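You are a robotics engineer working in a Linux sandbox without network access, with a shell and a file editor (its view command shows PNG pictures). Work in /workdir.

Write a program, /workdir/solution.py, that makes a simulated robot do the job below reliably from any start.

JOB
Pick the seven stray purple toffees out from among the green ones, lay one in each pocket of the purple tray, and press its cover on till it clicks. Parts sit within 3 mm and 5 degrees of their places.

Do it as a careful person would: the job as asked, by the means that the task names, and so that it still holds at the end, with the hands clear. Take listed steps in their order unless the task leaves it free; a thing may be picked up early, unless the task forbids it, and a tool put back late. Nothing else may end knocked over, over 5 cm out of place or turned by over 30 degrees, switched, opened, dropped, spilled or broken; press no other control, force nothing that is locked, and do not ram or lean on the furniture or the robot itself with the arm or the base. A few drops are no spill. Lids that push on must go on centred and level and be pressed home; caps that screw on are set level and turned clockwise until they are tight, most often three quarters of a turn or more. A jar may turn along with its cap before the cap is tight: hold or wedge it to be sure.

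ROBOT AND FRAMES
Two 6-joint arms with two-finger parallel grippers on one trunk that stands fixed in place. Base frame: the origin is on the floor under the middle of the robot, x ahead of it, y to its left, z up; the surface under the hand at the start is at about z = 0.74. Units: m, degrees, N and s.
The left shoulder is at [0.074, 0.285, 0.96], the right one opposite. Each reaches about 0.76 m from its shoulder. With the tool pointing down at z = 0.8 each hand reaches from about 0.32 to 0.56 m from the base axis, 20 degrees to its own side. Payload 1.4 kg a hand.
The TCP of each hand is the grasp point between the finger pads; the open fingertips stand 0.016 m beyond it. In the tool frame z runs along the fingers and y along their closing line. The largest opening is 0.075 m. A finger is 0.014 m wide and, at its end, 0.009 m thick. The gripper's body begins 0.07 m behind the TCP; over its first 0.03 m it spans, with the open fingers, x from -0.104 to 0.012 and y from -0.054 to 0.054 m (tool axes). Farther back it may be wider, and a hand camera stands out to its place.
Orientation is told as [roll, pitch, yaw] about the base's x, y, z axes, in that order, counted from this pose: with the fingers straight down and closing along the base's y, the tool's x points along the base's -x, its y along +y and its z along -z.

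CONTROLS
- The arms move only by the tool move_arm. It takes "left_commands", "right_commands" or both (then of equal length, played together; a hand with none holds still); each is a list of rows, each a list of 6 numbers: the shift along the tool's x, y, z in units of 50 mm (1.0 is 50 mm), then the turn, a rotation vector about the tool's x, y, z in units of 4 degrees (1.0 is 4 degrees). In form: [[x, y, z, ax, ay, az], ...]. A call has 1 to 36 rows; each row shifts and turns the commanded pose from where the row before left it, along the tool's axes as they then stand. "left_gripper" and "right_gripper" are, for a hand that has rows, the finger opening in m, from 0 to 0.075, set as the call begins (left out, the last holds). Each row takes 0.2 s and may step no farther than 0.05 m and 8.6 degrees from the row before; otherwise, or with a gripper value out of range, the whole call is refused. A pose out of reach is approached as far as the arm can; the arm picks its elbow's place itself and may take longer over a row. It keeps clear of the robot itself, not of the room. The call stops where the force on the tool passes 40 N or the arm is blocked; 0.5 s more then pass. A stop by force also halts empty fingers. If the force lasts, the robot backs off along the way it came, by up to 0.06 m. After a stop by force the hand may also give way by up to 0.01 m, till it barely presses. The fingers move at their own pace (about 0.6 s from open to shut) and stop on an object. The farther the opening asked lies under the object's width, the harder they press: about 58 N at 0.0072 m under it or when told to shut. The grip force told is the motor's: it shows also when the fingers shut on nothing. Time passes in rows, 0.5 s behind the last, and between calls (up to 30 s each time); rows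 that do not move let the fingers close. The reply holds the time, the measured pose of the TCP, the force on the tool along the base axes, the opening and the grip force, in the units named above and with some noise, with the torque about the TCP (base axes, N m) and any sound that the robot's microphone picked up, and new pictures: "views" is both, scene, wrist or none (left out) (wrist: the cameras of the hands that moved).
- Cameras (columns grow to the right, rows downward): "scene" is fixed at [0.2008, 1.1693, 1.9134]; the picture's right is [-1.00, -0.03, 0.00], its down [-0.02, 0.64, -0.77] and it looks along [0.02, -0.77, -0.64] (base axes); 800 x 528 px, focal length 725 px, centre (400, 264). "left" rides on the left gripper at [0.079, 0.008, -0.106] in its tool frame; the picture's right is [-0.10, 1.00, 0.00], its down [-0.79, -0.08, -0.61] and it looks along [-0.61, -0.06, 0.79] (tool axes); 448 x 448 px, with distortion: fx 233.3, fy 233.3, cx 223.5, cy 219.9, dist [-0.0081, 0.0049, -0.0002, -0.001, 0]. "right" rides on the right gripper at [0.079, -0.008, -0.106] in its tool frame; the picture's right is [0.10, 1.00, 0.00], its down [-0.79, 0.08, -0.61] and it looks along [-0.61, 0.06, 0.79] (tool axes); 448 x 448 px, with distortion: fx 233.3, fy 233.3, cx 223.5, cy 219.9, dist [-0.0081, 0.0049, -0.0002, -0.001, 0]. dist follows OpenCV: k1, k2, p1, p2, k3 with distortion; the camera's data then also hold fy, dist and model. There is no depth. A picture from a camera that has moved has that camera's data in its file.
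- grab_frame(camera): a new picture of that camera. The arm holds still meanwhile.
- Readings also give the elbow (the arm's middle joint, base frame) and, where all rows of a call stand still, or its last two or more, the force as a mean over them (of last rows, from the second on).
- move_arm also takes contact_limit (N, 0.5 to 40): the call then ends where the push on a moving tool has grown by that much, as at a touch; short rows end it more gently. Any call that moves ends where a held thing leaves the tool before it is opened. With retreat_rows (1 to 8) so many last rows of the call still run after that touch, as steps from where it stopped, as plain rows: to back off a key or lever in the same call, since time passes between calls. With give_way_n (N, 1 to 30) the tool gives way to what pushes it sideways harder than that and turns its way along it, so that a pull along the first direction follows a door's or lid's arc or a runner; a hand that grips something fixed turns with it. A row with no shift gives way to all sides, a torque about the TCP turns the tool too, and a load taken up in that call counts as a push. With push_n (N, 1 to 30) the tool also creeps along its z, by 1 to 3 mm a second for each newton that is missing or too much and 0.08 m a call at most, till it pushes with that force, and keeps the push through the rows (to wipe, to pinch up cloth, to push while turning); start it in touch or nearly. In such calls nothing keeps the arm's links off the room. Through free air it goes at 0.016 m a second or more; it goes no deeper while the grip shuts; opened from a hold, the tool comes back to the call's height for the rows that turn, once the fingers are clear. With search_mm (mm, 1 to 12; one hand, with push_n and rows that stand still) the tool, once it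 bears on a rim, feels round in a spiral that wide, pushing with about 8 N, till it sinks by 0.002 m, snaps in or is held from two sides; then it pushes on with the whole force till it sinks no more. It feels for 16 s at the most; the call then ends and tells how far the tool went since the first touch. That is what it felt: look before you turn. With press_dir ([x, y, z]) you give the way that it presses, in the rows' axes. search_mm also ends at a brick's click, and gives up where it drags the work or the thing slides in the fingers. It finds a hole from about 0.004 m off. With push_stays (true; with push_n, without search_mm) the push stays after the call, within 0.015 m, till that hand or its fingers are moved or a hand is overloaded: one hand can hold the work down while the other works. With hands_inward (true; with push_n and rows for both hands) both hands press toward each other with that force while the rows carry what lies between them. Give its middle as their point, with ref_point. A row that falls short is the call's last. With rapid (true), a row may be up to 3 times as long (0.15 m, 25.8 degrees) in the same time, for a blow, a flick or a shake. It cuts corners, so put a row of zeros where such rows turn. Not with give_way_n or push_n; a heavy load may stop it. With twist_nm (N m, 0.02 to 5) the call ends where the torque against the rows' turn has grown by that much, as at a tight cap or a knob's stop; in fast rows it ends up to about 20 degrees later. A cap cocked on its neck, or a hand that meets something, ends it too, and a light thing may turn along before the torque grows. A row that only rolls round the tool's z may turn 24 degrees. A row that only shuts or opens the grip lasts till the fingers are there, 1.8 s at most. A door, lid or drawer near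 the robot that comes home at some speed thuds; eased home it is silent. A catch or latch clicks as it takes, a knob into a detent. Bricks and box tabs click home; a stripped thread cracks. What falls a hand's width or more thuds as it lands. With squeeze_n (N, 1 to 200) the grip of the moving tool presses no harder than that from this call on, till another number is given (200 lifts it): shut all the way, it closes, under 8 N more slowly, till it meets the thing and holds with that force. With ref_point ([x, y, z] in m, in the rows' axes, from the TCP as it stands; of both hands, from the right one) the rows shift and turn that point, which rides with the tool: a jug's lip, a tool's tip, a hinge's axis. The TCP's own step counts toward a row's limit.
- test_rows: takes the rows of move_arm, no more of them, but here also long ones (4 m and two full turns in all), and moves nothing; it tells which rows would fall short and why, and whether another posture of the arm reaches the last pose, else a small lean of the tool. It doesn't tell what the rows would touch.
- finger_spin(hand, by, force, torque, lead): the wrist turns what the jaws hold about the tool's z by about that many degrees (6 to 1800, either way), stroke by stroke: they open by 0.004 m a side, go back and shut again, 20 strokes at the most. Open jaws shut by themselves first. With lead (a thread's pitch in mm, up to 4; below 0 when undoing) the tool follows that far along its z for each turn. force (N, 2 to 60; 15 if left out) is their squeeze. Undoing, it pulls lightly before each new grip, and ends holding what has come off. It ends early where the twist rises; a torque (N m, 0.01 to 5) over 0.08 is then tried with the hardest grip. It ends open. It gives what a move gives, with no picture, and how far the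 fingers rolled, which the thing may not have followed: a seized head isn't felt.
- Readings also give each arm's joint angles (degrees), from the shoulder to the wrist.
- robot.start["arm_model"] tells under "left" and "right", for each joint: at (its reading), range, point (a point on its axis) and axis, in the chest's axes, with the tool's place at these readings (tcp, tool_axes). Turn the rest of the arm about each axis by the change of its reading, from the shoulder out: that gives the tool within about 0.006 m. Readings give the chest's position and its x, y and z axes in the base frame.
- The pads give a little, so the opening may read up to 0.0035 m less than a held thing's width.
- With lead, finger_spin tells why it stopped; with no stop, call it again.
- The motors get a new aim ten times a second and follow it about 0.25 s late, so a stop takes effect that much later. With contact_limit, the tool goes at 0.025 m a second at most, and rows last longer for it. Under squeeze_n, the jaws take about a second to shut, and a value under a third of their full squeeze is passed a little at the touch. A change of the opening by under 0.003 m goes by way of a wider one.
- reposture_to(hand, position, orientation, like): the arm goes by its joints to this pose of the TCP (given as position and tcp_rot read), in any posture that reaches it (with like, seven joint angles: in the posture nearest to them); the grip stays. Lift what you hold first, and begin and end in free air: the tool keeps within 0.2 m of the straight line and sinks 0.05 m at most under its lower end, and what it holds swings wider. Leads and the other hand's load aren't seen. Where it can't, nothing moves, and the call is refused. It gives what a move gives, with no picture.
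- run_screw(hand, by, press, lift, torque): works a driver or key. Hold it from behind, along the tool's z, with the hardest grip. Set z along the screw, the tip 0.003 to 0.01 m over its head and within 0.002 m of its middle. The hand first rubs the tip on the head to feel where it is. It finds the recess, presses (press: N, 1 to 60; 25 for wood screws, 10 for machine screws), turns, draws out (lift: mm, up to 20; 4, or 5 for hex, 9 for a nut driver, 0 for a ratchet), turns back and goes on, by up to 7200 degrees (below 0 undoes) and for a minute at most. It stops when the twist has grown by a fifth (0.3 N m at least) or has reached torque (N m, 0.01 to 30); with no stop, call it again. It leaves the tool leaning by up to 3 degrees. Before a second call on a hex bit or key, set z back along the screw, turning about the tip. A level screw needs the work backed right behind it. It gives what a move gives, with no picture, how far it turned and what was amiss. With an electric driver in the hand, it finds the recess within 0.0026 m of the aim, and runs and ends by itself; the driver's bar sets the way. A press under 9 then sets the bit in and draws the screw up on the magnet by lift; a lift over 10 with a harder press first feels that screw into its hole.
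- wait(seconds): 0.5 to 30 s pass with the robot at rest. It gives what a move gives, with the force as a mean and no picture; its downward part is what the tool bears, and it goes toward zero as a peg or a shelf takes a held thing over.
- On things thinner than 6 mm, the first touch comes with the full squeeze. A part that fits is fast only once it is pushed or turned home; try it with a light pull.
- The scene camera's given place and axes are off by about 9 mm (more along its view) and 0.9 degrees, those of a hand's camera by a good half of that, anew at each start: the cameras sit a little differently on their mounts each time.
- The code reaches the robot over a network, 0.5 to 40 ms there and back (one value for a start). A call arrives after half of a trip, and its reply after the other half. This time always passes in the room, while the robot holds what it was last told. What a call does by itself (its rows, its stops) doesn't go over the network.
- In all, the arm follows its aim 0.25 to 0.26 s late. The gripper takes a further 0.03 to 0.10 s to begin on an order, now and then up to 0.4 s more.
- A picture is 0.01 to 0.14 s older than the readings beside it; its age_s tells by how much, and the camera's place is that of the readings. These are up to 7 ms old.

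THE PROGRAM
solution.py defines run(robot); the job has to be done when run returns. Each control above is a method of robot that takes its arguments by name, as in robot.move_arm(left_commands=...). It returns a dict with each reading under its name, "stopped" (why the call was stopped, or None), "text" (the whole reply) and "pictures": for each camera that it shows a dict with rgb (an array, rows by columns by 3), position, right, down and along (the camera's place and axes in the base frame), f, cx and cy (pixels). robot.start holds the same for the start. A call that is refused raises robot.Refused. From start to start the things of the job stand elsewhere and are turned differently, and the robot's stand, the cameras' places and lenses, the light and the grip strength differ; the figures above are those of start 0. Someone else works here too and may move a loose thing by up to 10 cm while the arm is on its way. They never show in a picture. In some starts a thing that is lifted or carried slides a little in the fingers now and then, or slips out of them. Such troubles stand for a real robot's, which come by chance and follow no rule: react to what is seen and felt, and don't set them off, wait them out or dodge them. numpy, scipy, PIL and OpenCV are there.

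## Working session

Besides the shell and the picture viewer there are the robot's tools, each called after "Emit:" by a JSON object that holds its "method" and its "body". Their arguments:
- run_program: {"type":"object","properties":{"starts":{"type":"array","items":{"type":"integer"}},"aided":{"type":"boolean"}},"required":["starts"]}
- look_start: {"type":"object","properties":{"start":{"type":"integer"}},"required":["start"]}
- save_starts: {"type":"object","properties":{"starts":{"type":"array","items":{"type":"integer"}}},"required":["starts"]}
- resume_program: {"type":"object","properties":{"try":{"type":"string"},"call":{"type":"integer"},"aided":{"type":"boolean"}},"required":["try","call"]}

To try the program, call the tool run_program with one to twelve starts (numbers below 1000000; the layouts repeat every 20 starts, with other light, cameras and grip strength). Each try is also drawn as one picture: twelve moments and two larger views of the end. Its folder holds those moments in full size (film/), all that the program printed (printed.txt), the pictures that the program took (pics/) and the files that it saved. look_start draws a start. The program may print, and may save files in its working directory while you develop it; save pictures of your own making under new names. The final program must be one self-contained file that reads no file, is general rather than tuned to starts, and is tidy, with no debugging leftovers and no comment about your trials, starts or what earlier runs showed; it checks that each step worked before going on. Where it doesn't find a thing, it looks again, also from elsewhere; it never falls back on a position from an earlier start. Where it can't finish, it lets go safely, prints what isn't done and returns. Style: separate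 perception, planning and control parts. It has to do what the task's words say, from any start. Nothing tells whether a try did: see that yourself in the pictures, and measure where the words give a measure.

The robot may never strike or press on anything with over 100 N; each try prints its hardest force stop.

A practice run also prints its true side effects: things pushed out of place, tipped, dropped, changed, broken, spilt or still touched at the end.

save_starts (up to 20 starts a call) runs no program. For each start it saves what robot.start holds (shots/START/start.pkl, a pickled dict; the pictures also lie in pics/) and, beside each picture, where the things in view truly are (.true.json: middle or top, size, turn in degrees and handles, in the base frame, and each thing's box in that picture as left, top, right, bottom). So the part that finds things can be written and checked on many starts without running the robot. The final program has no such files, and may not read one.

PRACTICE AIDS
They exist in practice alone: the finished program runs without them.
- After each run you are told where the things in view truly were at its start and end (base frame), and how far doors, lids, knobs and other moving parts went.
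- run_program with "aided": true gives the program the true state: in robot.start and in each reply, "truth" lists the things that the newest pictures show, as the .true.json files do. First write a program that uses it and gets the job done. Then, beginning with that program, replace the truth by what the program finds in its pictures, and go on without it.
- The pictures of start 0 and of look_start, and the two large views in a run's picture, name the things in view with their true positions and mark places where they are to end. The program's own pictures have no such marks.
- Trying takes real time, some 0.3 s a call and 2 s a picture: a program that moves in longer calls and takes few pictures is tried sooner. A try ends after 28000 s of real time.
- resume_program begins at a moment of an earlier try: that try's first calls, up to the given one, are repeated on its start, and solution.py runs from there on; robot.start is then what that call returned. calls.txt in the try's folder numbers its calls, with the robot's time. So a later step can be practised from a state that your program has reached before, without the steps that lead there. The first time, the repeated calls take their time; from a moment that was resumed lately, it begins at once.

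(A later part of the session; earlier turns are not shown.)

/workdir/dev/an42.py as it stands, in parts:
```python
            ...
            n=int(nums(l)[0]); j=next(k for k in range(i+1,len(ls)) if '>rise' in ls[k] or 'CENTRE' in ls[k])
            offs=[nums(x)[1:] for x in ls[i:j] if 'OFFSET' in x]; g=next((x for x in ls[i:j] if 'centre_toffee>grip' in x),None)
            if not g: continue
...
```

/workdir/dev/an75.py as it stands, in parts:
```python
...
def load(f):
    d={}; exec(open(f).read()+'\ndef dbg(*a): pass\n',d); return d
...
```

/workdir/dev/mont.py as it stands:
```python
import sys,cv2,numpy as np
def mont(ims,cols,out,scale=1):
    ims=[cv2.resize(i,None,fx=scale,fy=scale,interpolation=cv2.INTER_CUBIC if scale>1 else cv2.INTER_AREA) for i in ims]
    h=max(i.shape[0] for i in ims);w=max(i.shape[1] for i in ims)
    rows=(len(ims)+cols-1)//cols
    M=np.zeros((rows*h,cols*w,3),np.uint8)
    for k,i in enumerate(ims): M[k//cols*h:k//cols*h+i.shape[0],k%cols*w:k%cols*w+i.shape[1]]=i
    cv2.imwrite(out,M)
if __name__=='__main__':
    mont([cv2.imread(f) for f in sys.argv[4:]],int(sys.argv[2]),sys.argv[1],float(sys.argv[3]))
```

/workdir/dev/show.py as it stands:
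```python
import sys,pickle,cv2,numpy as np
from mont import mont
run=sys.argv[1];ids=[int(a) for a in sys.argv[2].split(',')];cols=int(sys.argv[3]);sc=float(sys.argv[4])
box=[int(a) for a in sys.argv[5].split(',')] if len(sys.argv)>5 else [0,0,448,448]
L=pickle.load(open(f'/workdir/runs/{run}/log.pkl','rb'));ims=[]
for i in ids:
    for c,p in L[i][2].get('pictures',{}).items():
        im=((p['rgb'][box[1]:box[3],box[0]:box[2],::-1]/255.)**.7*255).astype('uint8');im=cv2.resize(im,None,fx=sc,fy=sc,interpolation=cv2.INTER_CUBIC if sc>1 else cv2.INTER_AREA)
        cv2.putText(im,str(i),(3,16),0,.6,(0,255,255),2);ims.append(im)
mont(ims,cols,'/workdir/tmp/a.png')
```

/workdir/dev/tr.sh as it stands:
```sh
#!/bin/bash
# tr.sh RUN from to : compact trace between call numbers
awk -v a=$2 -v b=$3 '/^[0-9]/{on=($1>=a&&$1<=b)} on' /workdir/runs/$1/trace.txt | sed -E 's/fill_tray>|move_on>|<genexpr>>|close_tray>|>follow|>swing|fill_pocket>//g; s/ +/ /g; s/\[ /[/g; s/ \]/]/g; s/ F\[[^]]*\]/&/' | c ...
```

```bash
cd /workdir; awk '/^[0-9]/{c=$1} /CENTRE|PINCH|CASE|POCKETS/{sub(/^ *# /,""); gsub(/ +/," "); printf "%s:%s; ", c, $0; if(/CENTRE|CASE/) printf "\n"} /level match_tray/{t=$0} /CENTRE/{gsub(/ +/," ",t); printf "   %s | ", substr(t,22,28)}' runs/044_start127/trace.txt | sed -E 's/POCKETS \[\] \[0, 1, 2, 3, 4, 5, 6\]/P/g' | cut -c1-220
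```

```text
2:P [0]; 4:P []; 6:P [0]; 8:P []; 8:CENTRE 1 0.07 -5.0 [ 0.87 0. 15.36]; 
    [ 333.23 -533.98 740. ] -65 | 21:PINCH 0.0 59.5; 32:P [0]; 35:P []; 35:CENTRE 1 0.04 -5.0 [ 0. -0.87 15.36]; 
    [ 333.58 -534.24 740. ] -65 | 55:PINCH 0.0 29.3; 69:PINCH -1.5 30.6; 89:P [0]; 92:P []; 148:CASE [(2, -16), (4, 15)]; 
152:P [0]; 155:P []; 157:P [0]; 159:P []; 159:CENTRE 1 0.04 -5.0 [ 0. 0.87 15.36]; 
    [ 334.27 -535.95 740. ] -65 | 172:PINCH 0.0 30.2; 181:CENTRE 2 0.07 -5.0 [ 0.87 0. 15.36]; 
    [ 332.76 -540.39 740. ] -65 | 197:PINCH 0.0 59.5; 211:CENTRE 3 0.04 -5.0 [ 0. 0.87 15.36]; 
    [ 335.2 -539.49 740. ] -65. | 233:PINCH 0.0 30.6; 248:CENTRE 4 0.07 -5.0 [ 0.87 0. 15.36]; 
    [ 335.54 -538.39 740. ] -65 | 265:PINCH 0.0 59.4; 288:P [0]; 290:P []; 290:CENTRE 2 0.04 -5.0 [ 0. -0.87 15.36]; 
    [ 335.24 -535.07 740. ] -65 | 301:PINCH 0.0 30.9; 319:P [0]; 321:P []; 371:CASE [(1, 19), (6, -16, 3, 10)]; 
377:P [0]; 380:P []; 382:P [0]; 385:P []; 385:CENTRE 1 0.07 -5.0 [ 0.87 0. 15.36]; 
    [ 334.83 -535.96 740. ] -65 | 396:PINCH 0.0 59.4; 405:CENTRE 3 0.04 -5.0 [ 0. 0.87 15.36]; 
    [ 334.67 -538.69 740. ] -65 | 416:PINCH 0.0 30.8; 423:CENTRE 6 0.07 -5.0 [ 0.87 0. 15.36]; 
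    [ 336.39 -536.7 740. ] -65. | 441:PINCH 0.0 58.9; 463:P [0]; 465:P []; 465:CENTRE 2 0.04 -5.0 [ 0. -0.87 15.36]; 
    [ 334.3 -535.91 740. ] -65. | 475:PINCH 0.0 30.5; 491:CENTRE 6 0.04 -5.0 [ 0. -0.87 15.36]; 
    [ 336.62 -542.55 740. ] -65 | 510:PINCH 0.0 30.2; 516:P [0]; 518:P []; 518:CENTRE 3 0.07 -5.0 [ 0.87 0. 15.36]; 
    [ 335.05 -534.77 740. ] -65 | 529:PINCH 0.0 50.4; 536:PINCH -1.5 50.2; 542:PINCH -3.0 50.2; 551:P [0, 1, 4]; 553:P [0]; 555:P []; 555:CENTRE 3 0.07 -10.0 [ 1.74 0. 15.8 ]; 
    [ 337.72 -537.65 740. ] -65 | 573:PINCH 0.0 50.8; 582:PINCH -1.5 50.0; 592:PINCH -3.0 50.5; 599:P [0]; 601:P []; 601:CENTRE 3 0.07 -5.0 [ 0.87 0. 15.36]; 
    [ 334.5 -536.53 740. ] -65. | 612:PINCH 0.0 50.2; 619:PINCH -1.5 50.0; 625:PINCH -3.0 49.9; 633:P [0, 1, 4]; 636:P [0]; 639:P []; 639:CENTRE 3 0.07 -10.0 [ 1.74 0. 15.8 ]; 
    [ 337.18 -538.33 740. ] -65 | 656:PINCH 0.0 50.5; 666:PINCH -1.5 50.7; 676:PINCH -3.0 49.6; 682:P [0]; 685:P []; 685:CENTRE 3 0.07 -5.0 [ 0.87 0. 15.36]; 
    [ 335.46 -535.2 740. ] -65. | 700:PINCH 0.0 49.9; 707:PINCH -1.5 50.0; 714:PINCH -3.0 50.1; 721:P [0]; 724:P []; 724:CENTRE 3 0.07 -10.0 [ 1.74 0. 15.8 ]; 
    [ 334.48 -535.79 740. ] -65 | 742:PINCH 0.0 49.9; 752:PINCH -1.5 50.4; 762:PINCH -3.0 50.3; 772:P [0]; 774:P []; 823:CASE [(5, 22, 0, 0), (3, -7, -8, 0)]; 
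829:P [0]; 831:P []; 833:P [0]; 835:P []; 835:CENTRE 3 0.07 -5.0 [ 0.87 0. 15.36]; 
    [ 335.11 -536.24 740. ] -65 | 846:PINCH 0.0 50.3; 853:PINCH -1.5 50.2; 859:PINCH -3.0 50.5; 862:CENTRE 5 0.07 -5.0 [ 0.87 0. 15.36]; 
    [ 335.77 -541.64 740. ] -66 | 874:PINCH 0.0 50.2; 884:P [0, 1, 4, 5]; 887:P [0, 5]; 890:P [5]; 892:P [5]; 896:P [0, 1, 4]; 898:P [0]; 901:P []; 901:CENTRE 3 0.04 -5.0 [ 0. 0.87 15.36]; 
    [ 331.77 -532.84 740. ] -65 | 911:PINCH 0.0 25.1; 917:PINCH -1.5 25.3; 923:PINCH -3.0 25.4; 926:CENTRE 5 0.04 -5.0 [ 0. 0.87 15.36]; 
    [ 329. -529.84 740. ] -65.3 | 937:P [0, 1, 4]; 940:P [0]; 942:P []; 942:CENTRE 2 0.04 -5.0 [ 0. 0.87 15.36]; 
    [ 330.76 -530.72 740. ] -65 | 953:PINCH 0.0 25.1; 959:PINCH -1.5 23.9; 965:PINCH -3.0 25.3; 968:CENTRE 3 0.04 -5.0 [ 0. 0.87 15.36]; 
    [ 325.39 -527.09 740. ] -65 | 980:PINCH 0.0 24.9; 986:PINCH -1.5 24.9; 992:PINCH -3.0 24.1; 995:CENTRE 5 0.04 -5.0 [ 0. 0.87 15.36]; 
    [ 318.5 -511.21 740. ] -68. | 
```

```bash
cd /workdir; dev/tr.sh 044_start127 516 545 150 | sed -E 's/persist>centre_toffees>//; s/centre_toffee>//' | grep -v "# print" | head -70; cd dev; python3 show.py 044_start127 518,520,524,529,542,874,911,997 4 1.0
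```

```text
516 1068.9 inspect_tray>look_at r [0.367, -0.5643, 0.8562] [-1.0, 7.8, -41.2] F[-0.8, -0.8, -0.1] w0.0038 g0.1 
 # level match_tray 1 [336.22 -533.25 740.] -65.3 159 370 [1.75 0.52 -2.16] True
 # OFFSET 1 [-1.25 -0.5 1.5]
 # OFFSET 2 [0.75 0.75 0.75]
 # OFFSET 3 [4.25 -2.25 -0.]
 # OFFSET 4 [0.25 0.5 0.75]
 # OFFSET 5 [-1.75 0.25 -0.75]
 # OFFSET 6 [-1. -0. 0.75]
 # POCKETS [] [0, 1, 2, 3, 4, 5, 6] [0]
518 1073.8 inspect_tray>look_at r [0.3222, -0.5274, 0.8581] [-1.6, 19.7, -41.5] F[0.5, -1.3, -0.6] w0.0038 g0.1 
 # level match_tray 1 [335.05 -534.77 740.] -65.0 136 370 [2.49 0.28 -2.04] True
 # OFFSET 0 [-1. -1.25 0.75]
 # POCKETS [] [0, 1, 2, 3, 4, 5, 6] []
 # toffee [272.39 -491.05 766.76] 114.75 0.75 None
 # toffee [346.82 -480.13 769.1] 115.37 0.89 None
 # toffee [308.56 -567.17 769.88] 115.14 0.75 None
 # toffee [290.2 -528.96 767.86] 114.6 0.81 None
 # toffee [330.07 -620.01 750.6] 119.28 0.61 [329.37 -612.83 758. 114.75]
 # toffee [364.32 -518.57 769.31] 115.08 0.72 None
 # CENTRE 3 0.07 -5.0 [0.87 0. 15.36]
520 1078.0 centre_toffee r [0.3345, -0.5864, 0.827] [-3.4, 8.3, -62.1] F[-1.9, 6.9, 1.2] w0.0684 g0.0 
 # level match_tray 1 [336.97 -540.19 740.] -65.82 152 370 [1.9 0.97 -0.98] True
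 # OFFSET 3 [4. -2.25 0.]
522 1081.2 go r [0.3407, -0.5926, 0.818] [-2.6, 5.9, -62.2] F[-2.0, 7.3, 4.1] w0.0684 g0.1 
 # level match_tray 1 [337.16 -540.43 740.] -65.99 149 370 [1.72 0.98 -0.02] True
 # OFFSET 3 [4.25 -2.25 0.]
 # steer [-9.92 -27.77 -40.43 -1.56 -2.1 -4.08]
523 1083.5 steer>nudge r [0.3345, -0.5832, 0.8198] [-3.1, 8.4, -62.8] F[-1.8, 3.5, 0.0] w0.0684 g0.0 stopped in r
524 1084.2 steer>nudge r [0.3353, -0.5835, 0.8191] [-3.0, 8.3, -62.9] F[-2.9, 3.8, 1.3] w0.0684 g0.1 
525 1084.9 steer>nudge r [0.3353, -0.5836, 0.8192] [-3.0, 8.2, -62.8] F[-2.2, 2.6, 1.7] w0.0684 g0.2 
 # level match_tray 1 [337.4 -538.3 740.] -65.56 150 370 [1.78 1.1 -1.34] True
 # OFFSET 3 [4.25 -2. 0.75]
 # steer [-3.44 -34.58 -40.3 -3.57 -3.54 -2.43]
 # level match_tray 1 [337.4 -538.28 740.] -65.56 150 370 [1.78 1.1 -1.36] True
 # OFFSET 3 [4.25 -2. 0.75]
 # steer [-3.45 -34.56 -48.29 -3.58 -3.54 -2.43]
527 1089.2 steer>nudge r [0.3408, -0.5927, 0.8083] [-2.0, 5.6, -62.0] F[-5.7, 12.4, 4.4] w0.0684 g0.1 
 # level match_tray 1 [336.95 -541.01 740.] -65.82 146 370 [1.57 1.1 0.95] True
 # OFFSET 3 [4.25 -2. 0.75]
 # steer [-9.77 -28.16 -39.69 -1.52 -1.62 -3.29]
529 1093.2 grip r [0.3425, -0.5926, 0.8071] [-1.9, 5.6, -62.0] F[-5.0, 11.0, 4.6] w0.0504 g0.0 
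 # PINCH 0.0 50.4
531 1095.5 grip r [0.3426, -0.5926, 0.8071] [-1.8, 5.6, -62.0] F[-4.1, 12.0, 5.8] w0.0685 g0.0 
 # level match_tray 1 [337.11 -540.78 740.] -65.95 146 370 [1.56 1.15 0.85] True
 # OFFSET 3 [4.5 -2. 1.5]
 # steer [-11.49 -28.24 -39.89 -1.63 -1.5 -2.65]
532 1097.5 steer>nudge r [0.3406, -0.587, 0.8089] [-2.2, 7.1, -61.4] F[-1.2, 1.2, -1.3] w0.0685 g0.1 stopped in r
533 1098.2 steer>nudge r [0.3355, -0.5837, 0.81] [-2.6, 8.3, -61.7] F[-5.2, 7.3, 0.0] w0.0685 g0.1 
534 1098.9 steer>nudge r [0.3357, -0.5839, 0.8102] [-2.6, 8.3, -61.7] F[-2.1, 2.2, 0.6] w0.0685 g0.0 
 # level match_tray 1 [337.1 -538.27 740.] -65.64 146 370 [1.68 1.03 -1.57] True
 # OFFSET 3 [4.5 -2. 0.]
 # steer [-4.16 -34.47 -40.57 -3.7 -3.22 -4.31]
536 1103.1 grip r [0.3377, -0.5854, 0.8079] [-2.3, 7.5, -61.4] F[-2.4, 3.8, 0.4] w0.0502 g0.1 
 # PINCH -1.5 50.2
538 1105.3 grip r [0.3378, -0.5854, 0.8079] [-2.2, 7.5, -61.4] F[-1.1, 2.3, -1.0] w0.0684 g0.0 
 # level match_tray 1 [336.92 -537.96 740.] -65.65 143 370 [1.63 0.96 -1.85] True
 # OFFSET 3 [4.25 -2. 0.75]
 # steer [-6.56 -32.42 -39.5 -3.05 -2.53 -3.79]
540 1108.5 steer>nudge r [0.3408, -0.5923, 0.801] [-1.9, 5.9, -61.8] F[-4.3, 11.6, 4.9] w0.0684 g0.1 
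 # level match_tray 1 [336.73 -541.29 740.] -65.92 142 370 [1.6 1.07 0.6] True
 # OFFSET 3 [4.5 -1.75 2.25]
 # steer [-9.79 -28.96 -35.04 -1.8 -1.64 -2.08]
542 1112.6 grip r [0.3412, -0.5925, 0.8006] [-1.8, 5.8, -61.8] F[-2.9, 9.1, 5.0] w0.0502 g0.2 
 # PINCH -3.0 50.2
544 1114.9 grip r [0.341, -0.5925, 0.8007] [-1.9, 5.8, -61.8] F[-3.8, 11.3, 4.4] w0.0684 g0.1 
 # level match_tray 1 [336.62 -541.27 740.] -65.95 145 370 [1.64 1.07 0.45] True
 # OFFSET 3 [4.5 -1.75 2.25]
545 1117.1 rise r [0.3236, -0.5733, 0.8468] [-3.8, 13.9, -62.2] F[4.1, 2.5, -4.2] w0.0684 g0.0 
```

View /workdir/tmp/a.png

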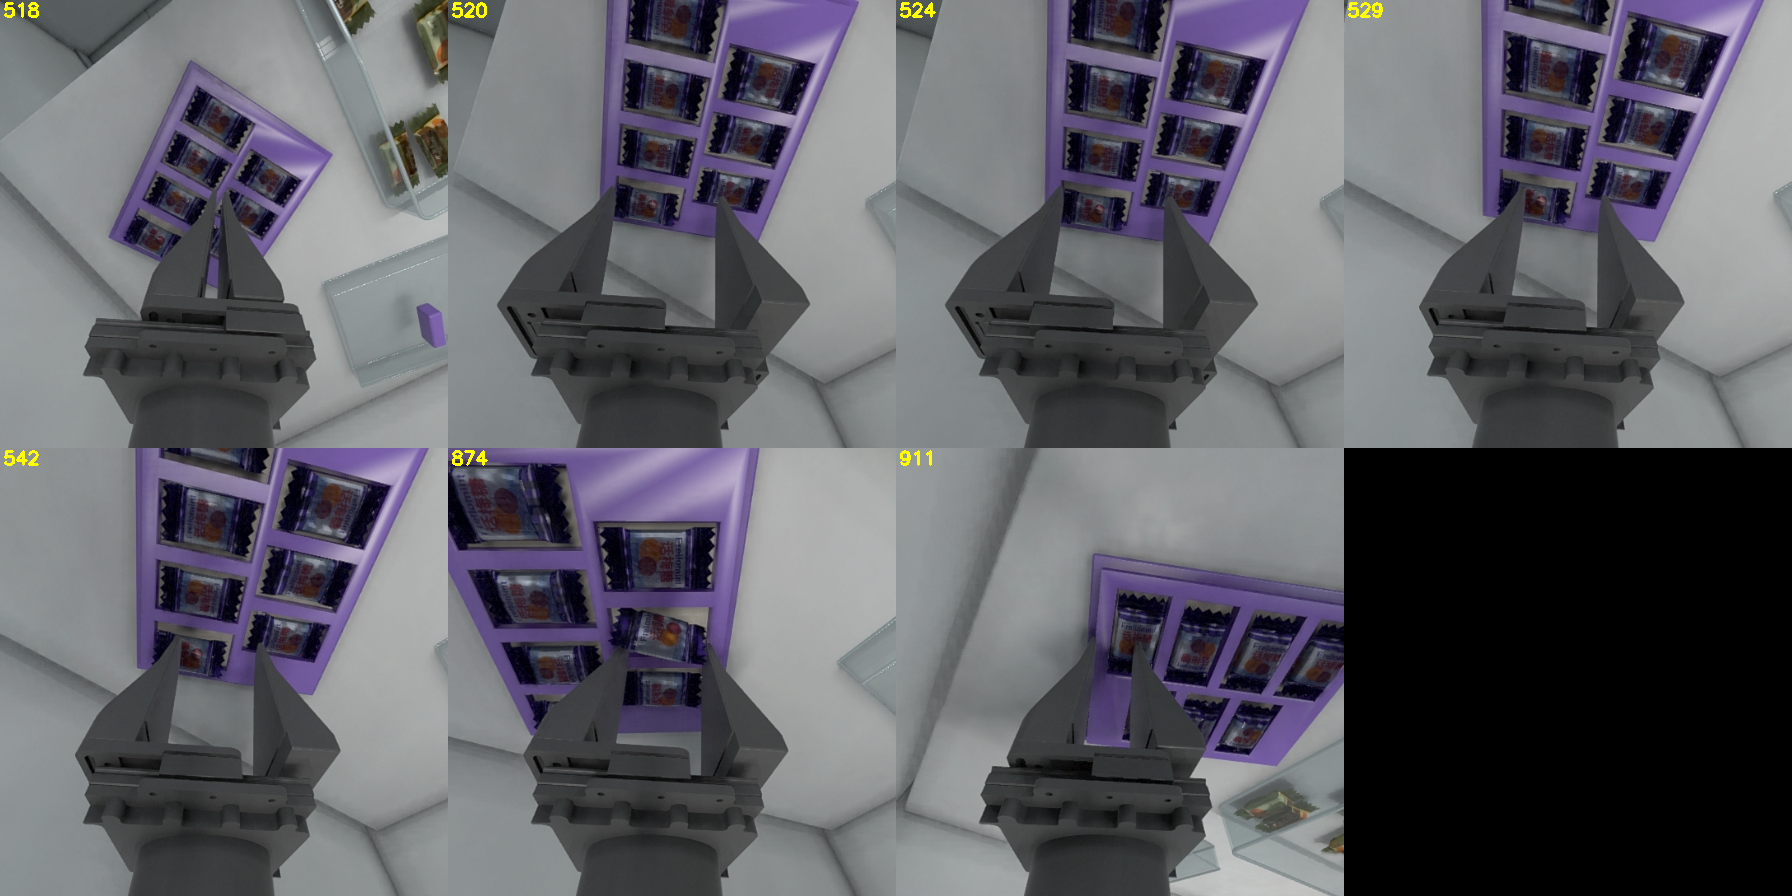

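```bash
cd /workdir; (dev/tr.sh 044_start127 864 880 150; echo; dev/tr.sh 044_start127 902 925 150) | sed -E 's/persist>centre_toffees>//; s/centre_toffee>//' | grep -v "# level" | grep -v "# print" | head -70; grep -n "stopped in" runs/044_start127/trace.txt | cut -c1-60 | head -30; python3 - <<'E'
import pickle
L=pickle.load(open('/workdir/runs/044_start127/log.pkl','rb'))
print([(i,l[2]['stopped']) for i,l in enumerate(L) if i and l[2]['stopped']][:3])
print([l for l in L[523][2]['text'].split('\n') if 'stop' in l or 'short' in l or 'block' in l])
E
```

```text
865 1615.0 centre_toffee r [0.3796, -0.603, 0.8377] [3.3, -7.3, -70.6] F[0.7, -1.4, 0.7] w0.0683 g0.1 
866 1615.7 centre_toffee r [0.3796, -0.603, 0.8377] [3.3, -7.3, -70.6] F[1.4, -2.2, -0.5] w0.0683 g0.1 
 # OFFSET 5 [11.75 -2. -3.]
868 1618.8 go r [0.3879, -0.5996, 0.8106] [4.0, -7.4, -72.8] F[0.4, 0.2, 0.2] w0.0683 g0.1 
 # OFFSET 5 [11.5 -1.5 1.5]
 # steer [-12.31 68.53 -29.84 8.92 7.61 8.82]
870 1624.6 steer>nudge r [0.385, -0.5385, 0.7709] [-0.4, 3.0, -64.6] F[0.8, -2.3, 0.9] w0.0682 g0.2 
 # OFFSET 5 [8.25 0.5 -6.75]
 # steer [-11.71 12.67 8.38 0.81 0.52 -7.51]
 # OFFSET 5 [8.25 0.5 -6.75]
 # steer [-11.7 12.67 0.37 0.81 0.52 -7.51]
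872 1628.0 steer>nudge r [0.3852, -0.5379, 0.772] [1.8, 0.4, -70.6] F[2.5, -2.7, 3.4] w0.0681 g0.0 
 # OFFSET 5 [3.5 0.75 -11.25]
 # steer [-14.62 16.58 -0.95 3.08 3.25 -6.22]
874 1632.1 grip r [0.3766, -0.5276, 0.7696] [0.9, 3.1, -71.5] F[-1.2, -1.4, 3.1] w0.0502 g0.1 
 # PINCH 0.0 50.2
876 1634.3 grip r [0.381, -0.5257, 0.7716] [2.1, 3.5, -71.3] F[-0.4, -0.9, 2.9] w0.068 g0.0 
 # OFFSET 5 [-14. 4.75 -18.75]
 # steer [-14.66 18.88 -2.36 0.03 2.76 -12.82]
878 1636.8 steer>nudge r [0.3774, -0.5202, 0.7653] [3.7, 2.3, -82.8] F[3.1, -3.6, 3.1] w0.0682 g1.5 
879 1637.5 steer>nudge r [0.3774, -0.5203, 0.7653] [3.7, 2.3, -82.9] F[3.2, -2.8, 3.7] w0.0682 g1.5 
880 1640.2 persist>recover>rise r [0.3477, -0.4898, 0.8337] [-0.3, 6.8, -84.4] F[-0.6, -0.1, -1.5] w0.068 g0.0 

903 1691.8 centre_toffee r [0.3288, -0.6678, 0.8459] [-12.4, 2.6, 21.3] F[-0.5, 0.0, 0.4] w0.036 g0.0 
 # OFFSET 3 [1. -1.5 3.]
905 1695.3 go r [0.3361, -0.6693, 0.8186] [-12.8, 3.0, 22.0] F[-0.7, -0.1, 0.6] w0.036 g0.0 
 # OFFSET 3 [1.25 -1.5 2.25]
 # steer [-6.33 62.23 -35.11 8.53 7.61 4.45]
907 1700.4 steer>nudge r [0.3406, -0.6211, 0.7815] [-3.5, 6.8, 27.3] F[-1.2, -0.3, 1.9] w0.036 g0.1 
 # OFFSET 3 [1.75 -1. 0.75]
 # steer [-13.03 15.06 0.57 1.42 0.26 -1.71]
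 # OFFSET 3 [1.75 -1. 0.75]
 # steer [-13.03 15.06 -7.43 1.42 0.25 -1.71]
909 1705.3 steer>nudge r [0.3388, -0.6181, 0.781] [-5.2, 6.1, 26.4] F[1.4, -3.0, 6.6] w0.0359 g0.1 
 # OFFSET 3 [-0.25 -0.75 0.75]
 # steer [-12.2 13.82 -8.24 3.03 1.67 -1.08]
911 1709.3 grip r [0.3367, -0.6145, 0.7803] [-4.4, 6.1, 26.1] F[0.5, -1.1, 8.6] w0.0251 g0.1 
 # PINCH 0.0 25.1
913 1711.6 grip r [0.3375, -0.615, 0.7809] [-4.9, 6.6, 26.1] F[1.0, -0.7, 6.7] w0.0351 g0.1 
 # OFFSET 3 [-2. -0.75 0.75]
 # steer [-11.18 11.92 -9.41 2.95 0.93 -0.87]
915 1714.0 steer>nudge r [0.3355, -0.6159, 0.7801] [-5.2, 6.3, 25.9] F[3.4, -3.7, 12.8] w0.0348 g0.1 
 # OFFSET 3 [-1.75 -1. 0.75]
 # steer [-11.29 11.8 -9.04 3.07 1.27 -0.89]
917 1717.3 grip r [0.3335, -0.6127, 0.7794] [-4.2, 6.3, 26.0] F[1.1, -1.1, 11.3] w0.0253 g0.1 
 # PINCH -1.5 25.3
919 1719.6 grip r [0.3351, -0.6143, 0.7801] [-4.7, 5.9, 26.1] F[2.1, -2.2, 10.5] w0.0349 g0.1 
 # OFFSET 3 [-2. -1. 0.75]
 # steer [-10.86 10.31 -10.65 2.6 1.55 -0.99]
921 1722.1 steer>nudge r [0.3335, -0.6147, 0.7789] [-4.2, 5.8, 25.9] F[1.9, -1.4, 14.7] w0.0349 g0.0 
 # OFFSET 3 [-1.75 -1. 0.]
 # steer [-10.76 10.36 -10.31 2.22 1.54 -1.67]
923 1725.6 grip r [0.3315, -0.611, 0.7785] [-3.2, 5.8, 25.8] F[1.3, -0.5, 16.2] w0.0254 g0.0 
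 # PINCH -3.0 25.4
925 1727.9 grip r [0.3338, -0.6145, 0.7791] [-4.2, 5.9, 25.9] F[1.5, -1.8, 16.2] w0.0347 g0.0 
 # OFFSET 3 [-1.75 -1. -0.75]
1340:523 1083.5 persist>centre_toffees>centre_toffee>steer>n
1363:532 1097.5 persist>centre_toffees>centre_toffee>steer>n
1425:556 1132.7 persist>centre_toffees>centre_toffee>swing r
1430:558 1136.6 persist>centre_toffees>centre_toffee>go r [0
1437:561 1141.5 persist>centre_toffees>centre_toffee>steer>n
1443:563 1146.0 persist>centre_toffees>centre_toffee>steer>n
1454:566 1151.9 persist>centre_toffees>centre_toffee>steer>n
1461:569 1157.0 persist>centre_toffees>centre_toffee>steer>n
1475:576 1167.5 persist>centre_toffees>centre_toffee>steer>n
1481:578 1171.2 persist>centre_toffees>centre_toffee>steer>n
1495:585 1182.5 persist>centre_toffees>centre_toffee>steer>n
1502:588 1187.1 persist>centre_toffees>centre_toffee>steer>n
1555:606 1216.2 persist>centre_toffees>centre_toffee>steer>n
1578:615 1232.0 persist>centre_toffees>centre_toffee>steer>n
1640:640 1272.8 persist>centre_toffees>centre_toffee>swing r
1646:643 1278.1 persist>centre_toffees>centre_toffee>go r [0
1652:645 1281.1 persist>centre_toffees>centre_toffee>steer>n
1658:647 1284.8 persist>centre_toffees>centre_toffee>steer>n
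1668:649 1290.4 persist>centre_toffees>centre_toffee>steer>n
1675:652 1296.6 persist>centre_toffees>centre_toffee>steer>n
1689:659 1307.5 persist>centre_toffees>centre_toffee>steer>n
1696:662 1312.4 persist>centre_toffees>centre_toffee>steer>n
1710:669 1322.9 persist>centre_toffees>centre_toffee>steer>n
1717:672 1327.7 persist>centre_toffees>centre_toffee>steer>n
1762:686 1351.4 persist>centre_toffees>centre_toffee>swing r
1772:690 1357.7 persist>centre_toffees>centre_toffee>steer>n
1783:693 1362.7 persist>centre_toffees>centre_toffee>steer>n
1790:696 1367.0 persist>centre_toffees>centre_toffee>steer>n
1817:710 1386.5 persist>centre_toffees>centre_toffee>steer>n
1863:725 1411.2 persist>centre_toffees>centre_toffee>swing r
[(523, 'stopped in row 6 (right hand): the arm was blocked (forearm on something outside); the commanded pose is now the measured one'), (532, 'stopped in row 4 (right hand): the arm was blocked (forearm on something outside); the commanded pose is now the measured one'), (556, 'stopped in row 5 (right hand): the arm was blocked (forearm on something outside); the commanded pose is now the measured one')]
['stops so far: 1', 'stopped in row 6 (right hand): the arm was blocked (forearm on something outside); the commanded pose is now the measured one']
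```

```bash
cd /workdir; wc -l dev/p1.py dev/p2.py dev/p3.py; ls dev | head -200 | tr '\n' ' '
```

```text
   896 dev/p1.py
   550 dev/p2.py
   744 dev/p3.py
  2190 total
__pycache__ an10.py an11.py an12.py an13.py an14.py an15.py an16.py an17.py an18.py an19.py an20.py an21.py an22.py an23.py an24.py an25.py an26.py an27.py an28.py an29.py an3.py an30.py an31.py an32.py an33.py an34.py an35.py an36.py an37.py an38.py an40.py an41.py an42.py an43.py an44.py an45.py an50.py an51.py an52.py an53.py an6.py an60.py an61.py an62.py an63.py an64.py an65.py an66.py an67.py an68.py an69.py an70.py an71.py an72.py an73.py an74.py an75.py an76.py an77.py an78.py an9.py base.py core.py e1.py e10.py e11.py e12.py e13.py e14.py e15.py e2.py e3.py e30.py e31.py e4.py e40.py e5.py e50.py e51.py e52.py e6.py e7.py e8.py e9.py e_cov.py e_cov2.py e_cov3.py e_cov4.py e_fin.py e_fin1.py e_fin2.py e_pin.py e_sync.py e_wall.py ed.py ends.py final.sh final_v1.py final_v2.py fit0.py grips.py harness.py kin.py lint.py mk.sh mk40.py mkexp.py mkx.sh mont.py off.py ov.sh p1.py p1_old.py p1_v1.py p1_v10.py p1_v11.py p1_v12.py p1_v2.py p1_v3.py p1_v4.py p1_v5.py p1_v6.py p1_v7.py p1_v8.py p1_v9.py p2.py p2_old.py p2_v1.py p2_v10.py p2_v11.py p2_v12.py p2_v2.py p2_v3.py p2_v4.py p2_v5.py p2_v6.py p2_v7.py p2_v8.py p2_v9.py p3.py p3_v1.py p3_v10.py p3_v11.py p3_v12.py p3_v2.py p3_v3.py p3_v4.py p3_v5.py p3_v6.py p3_v7.py p3_v8.py p3_v9.py plan20.py plot.py reach.py rect.py replay.py restore.py resume.txt riding.py show.py sim20.py snap.py sol.py tips.py tr.sh 
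```

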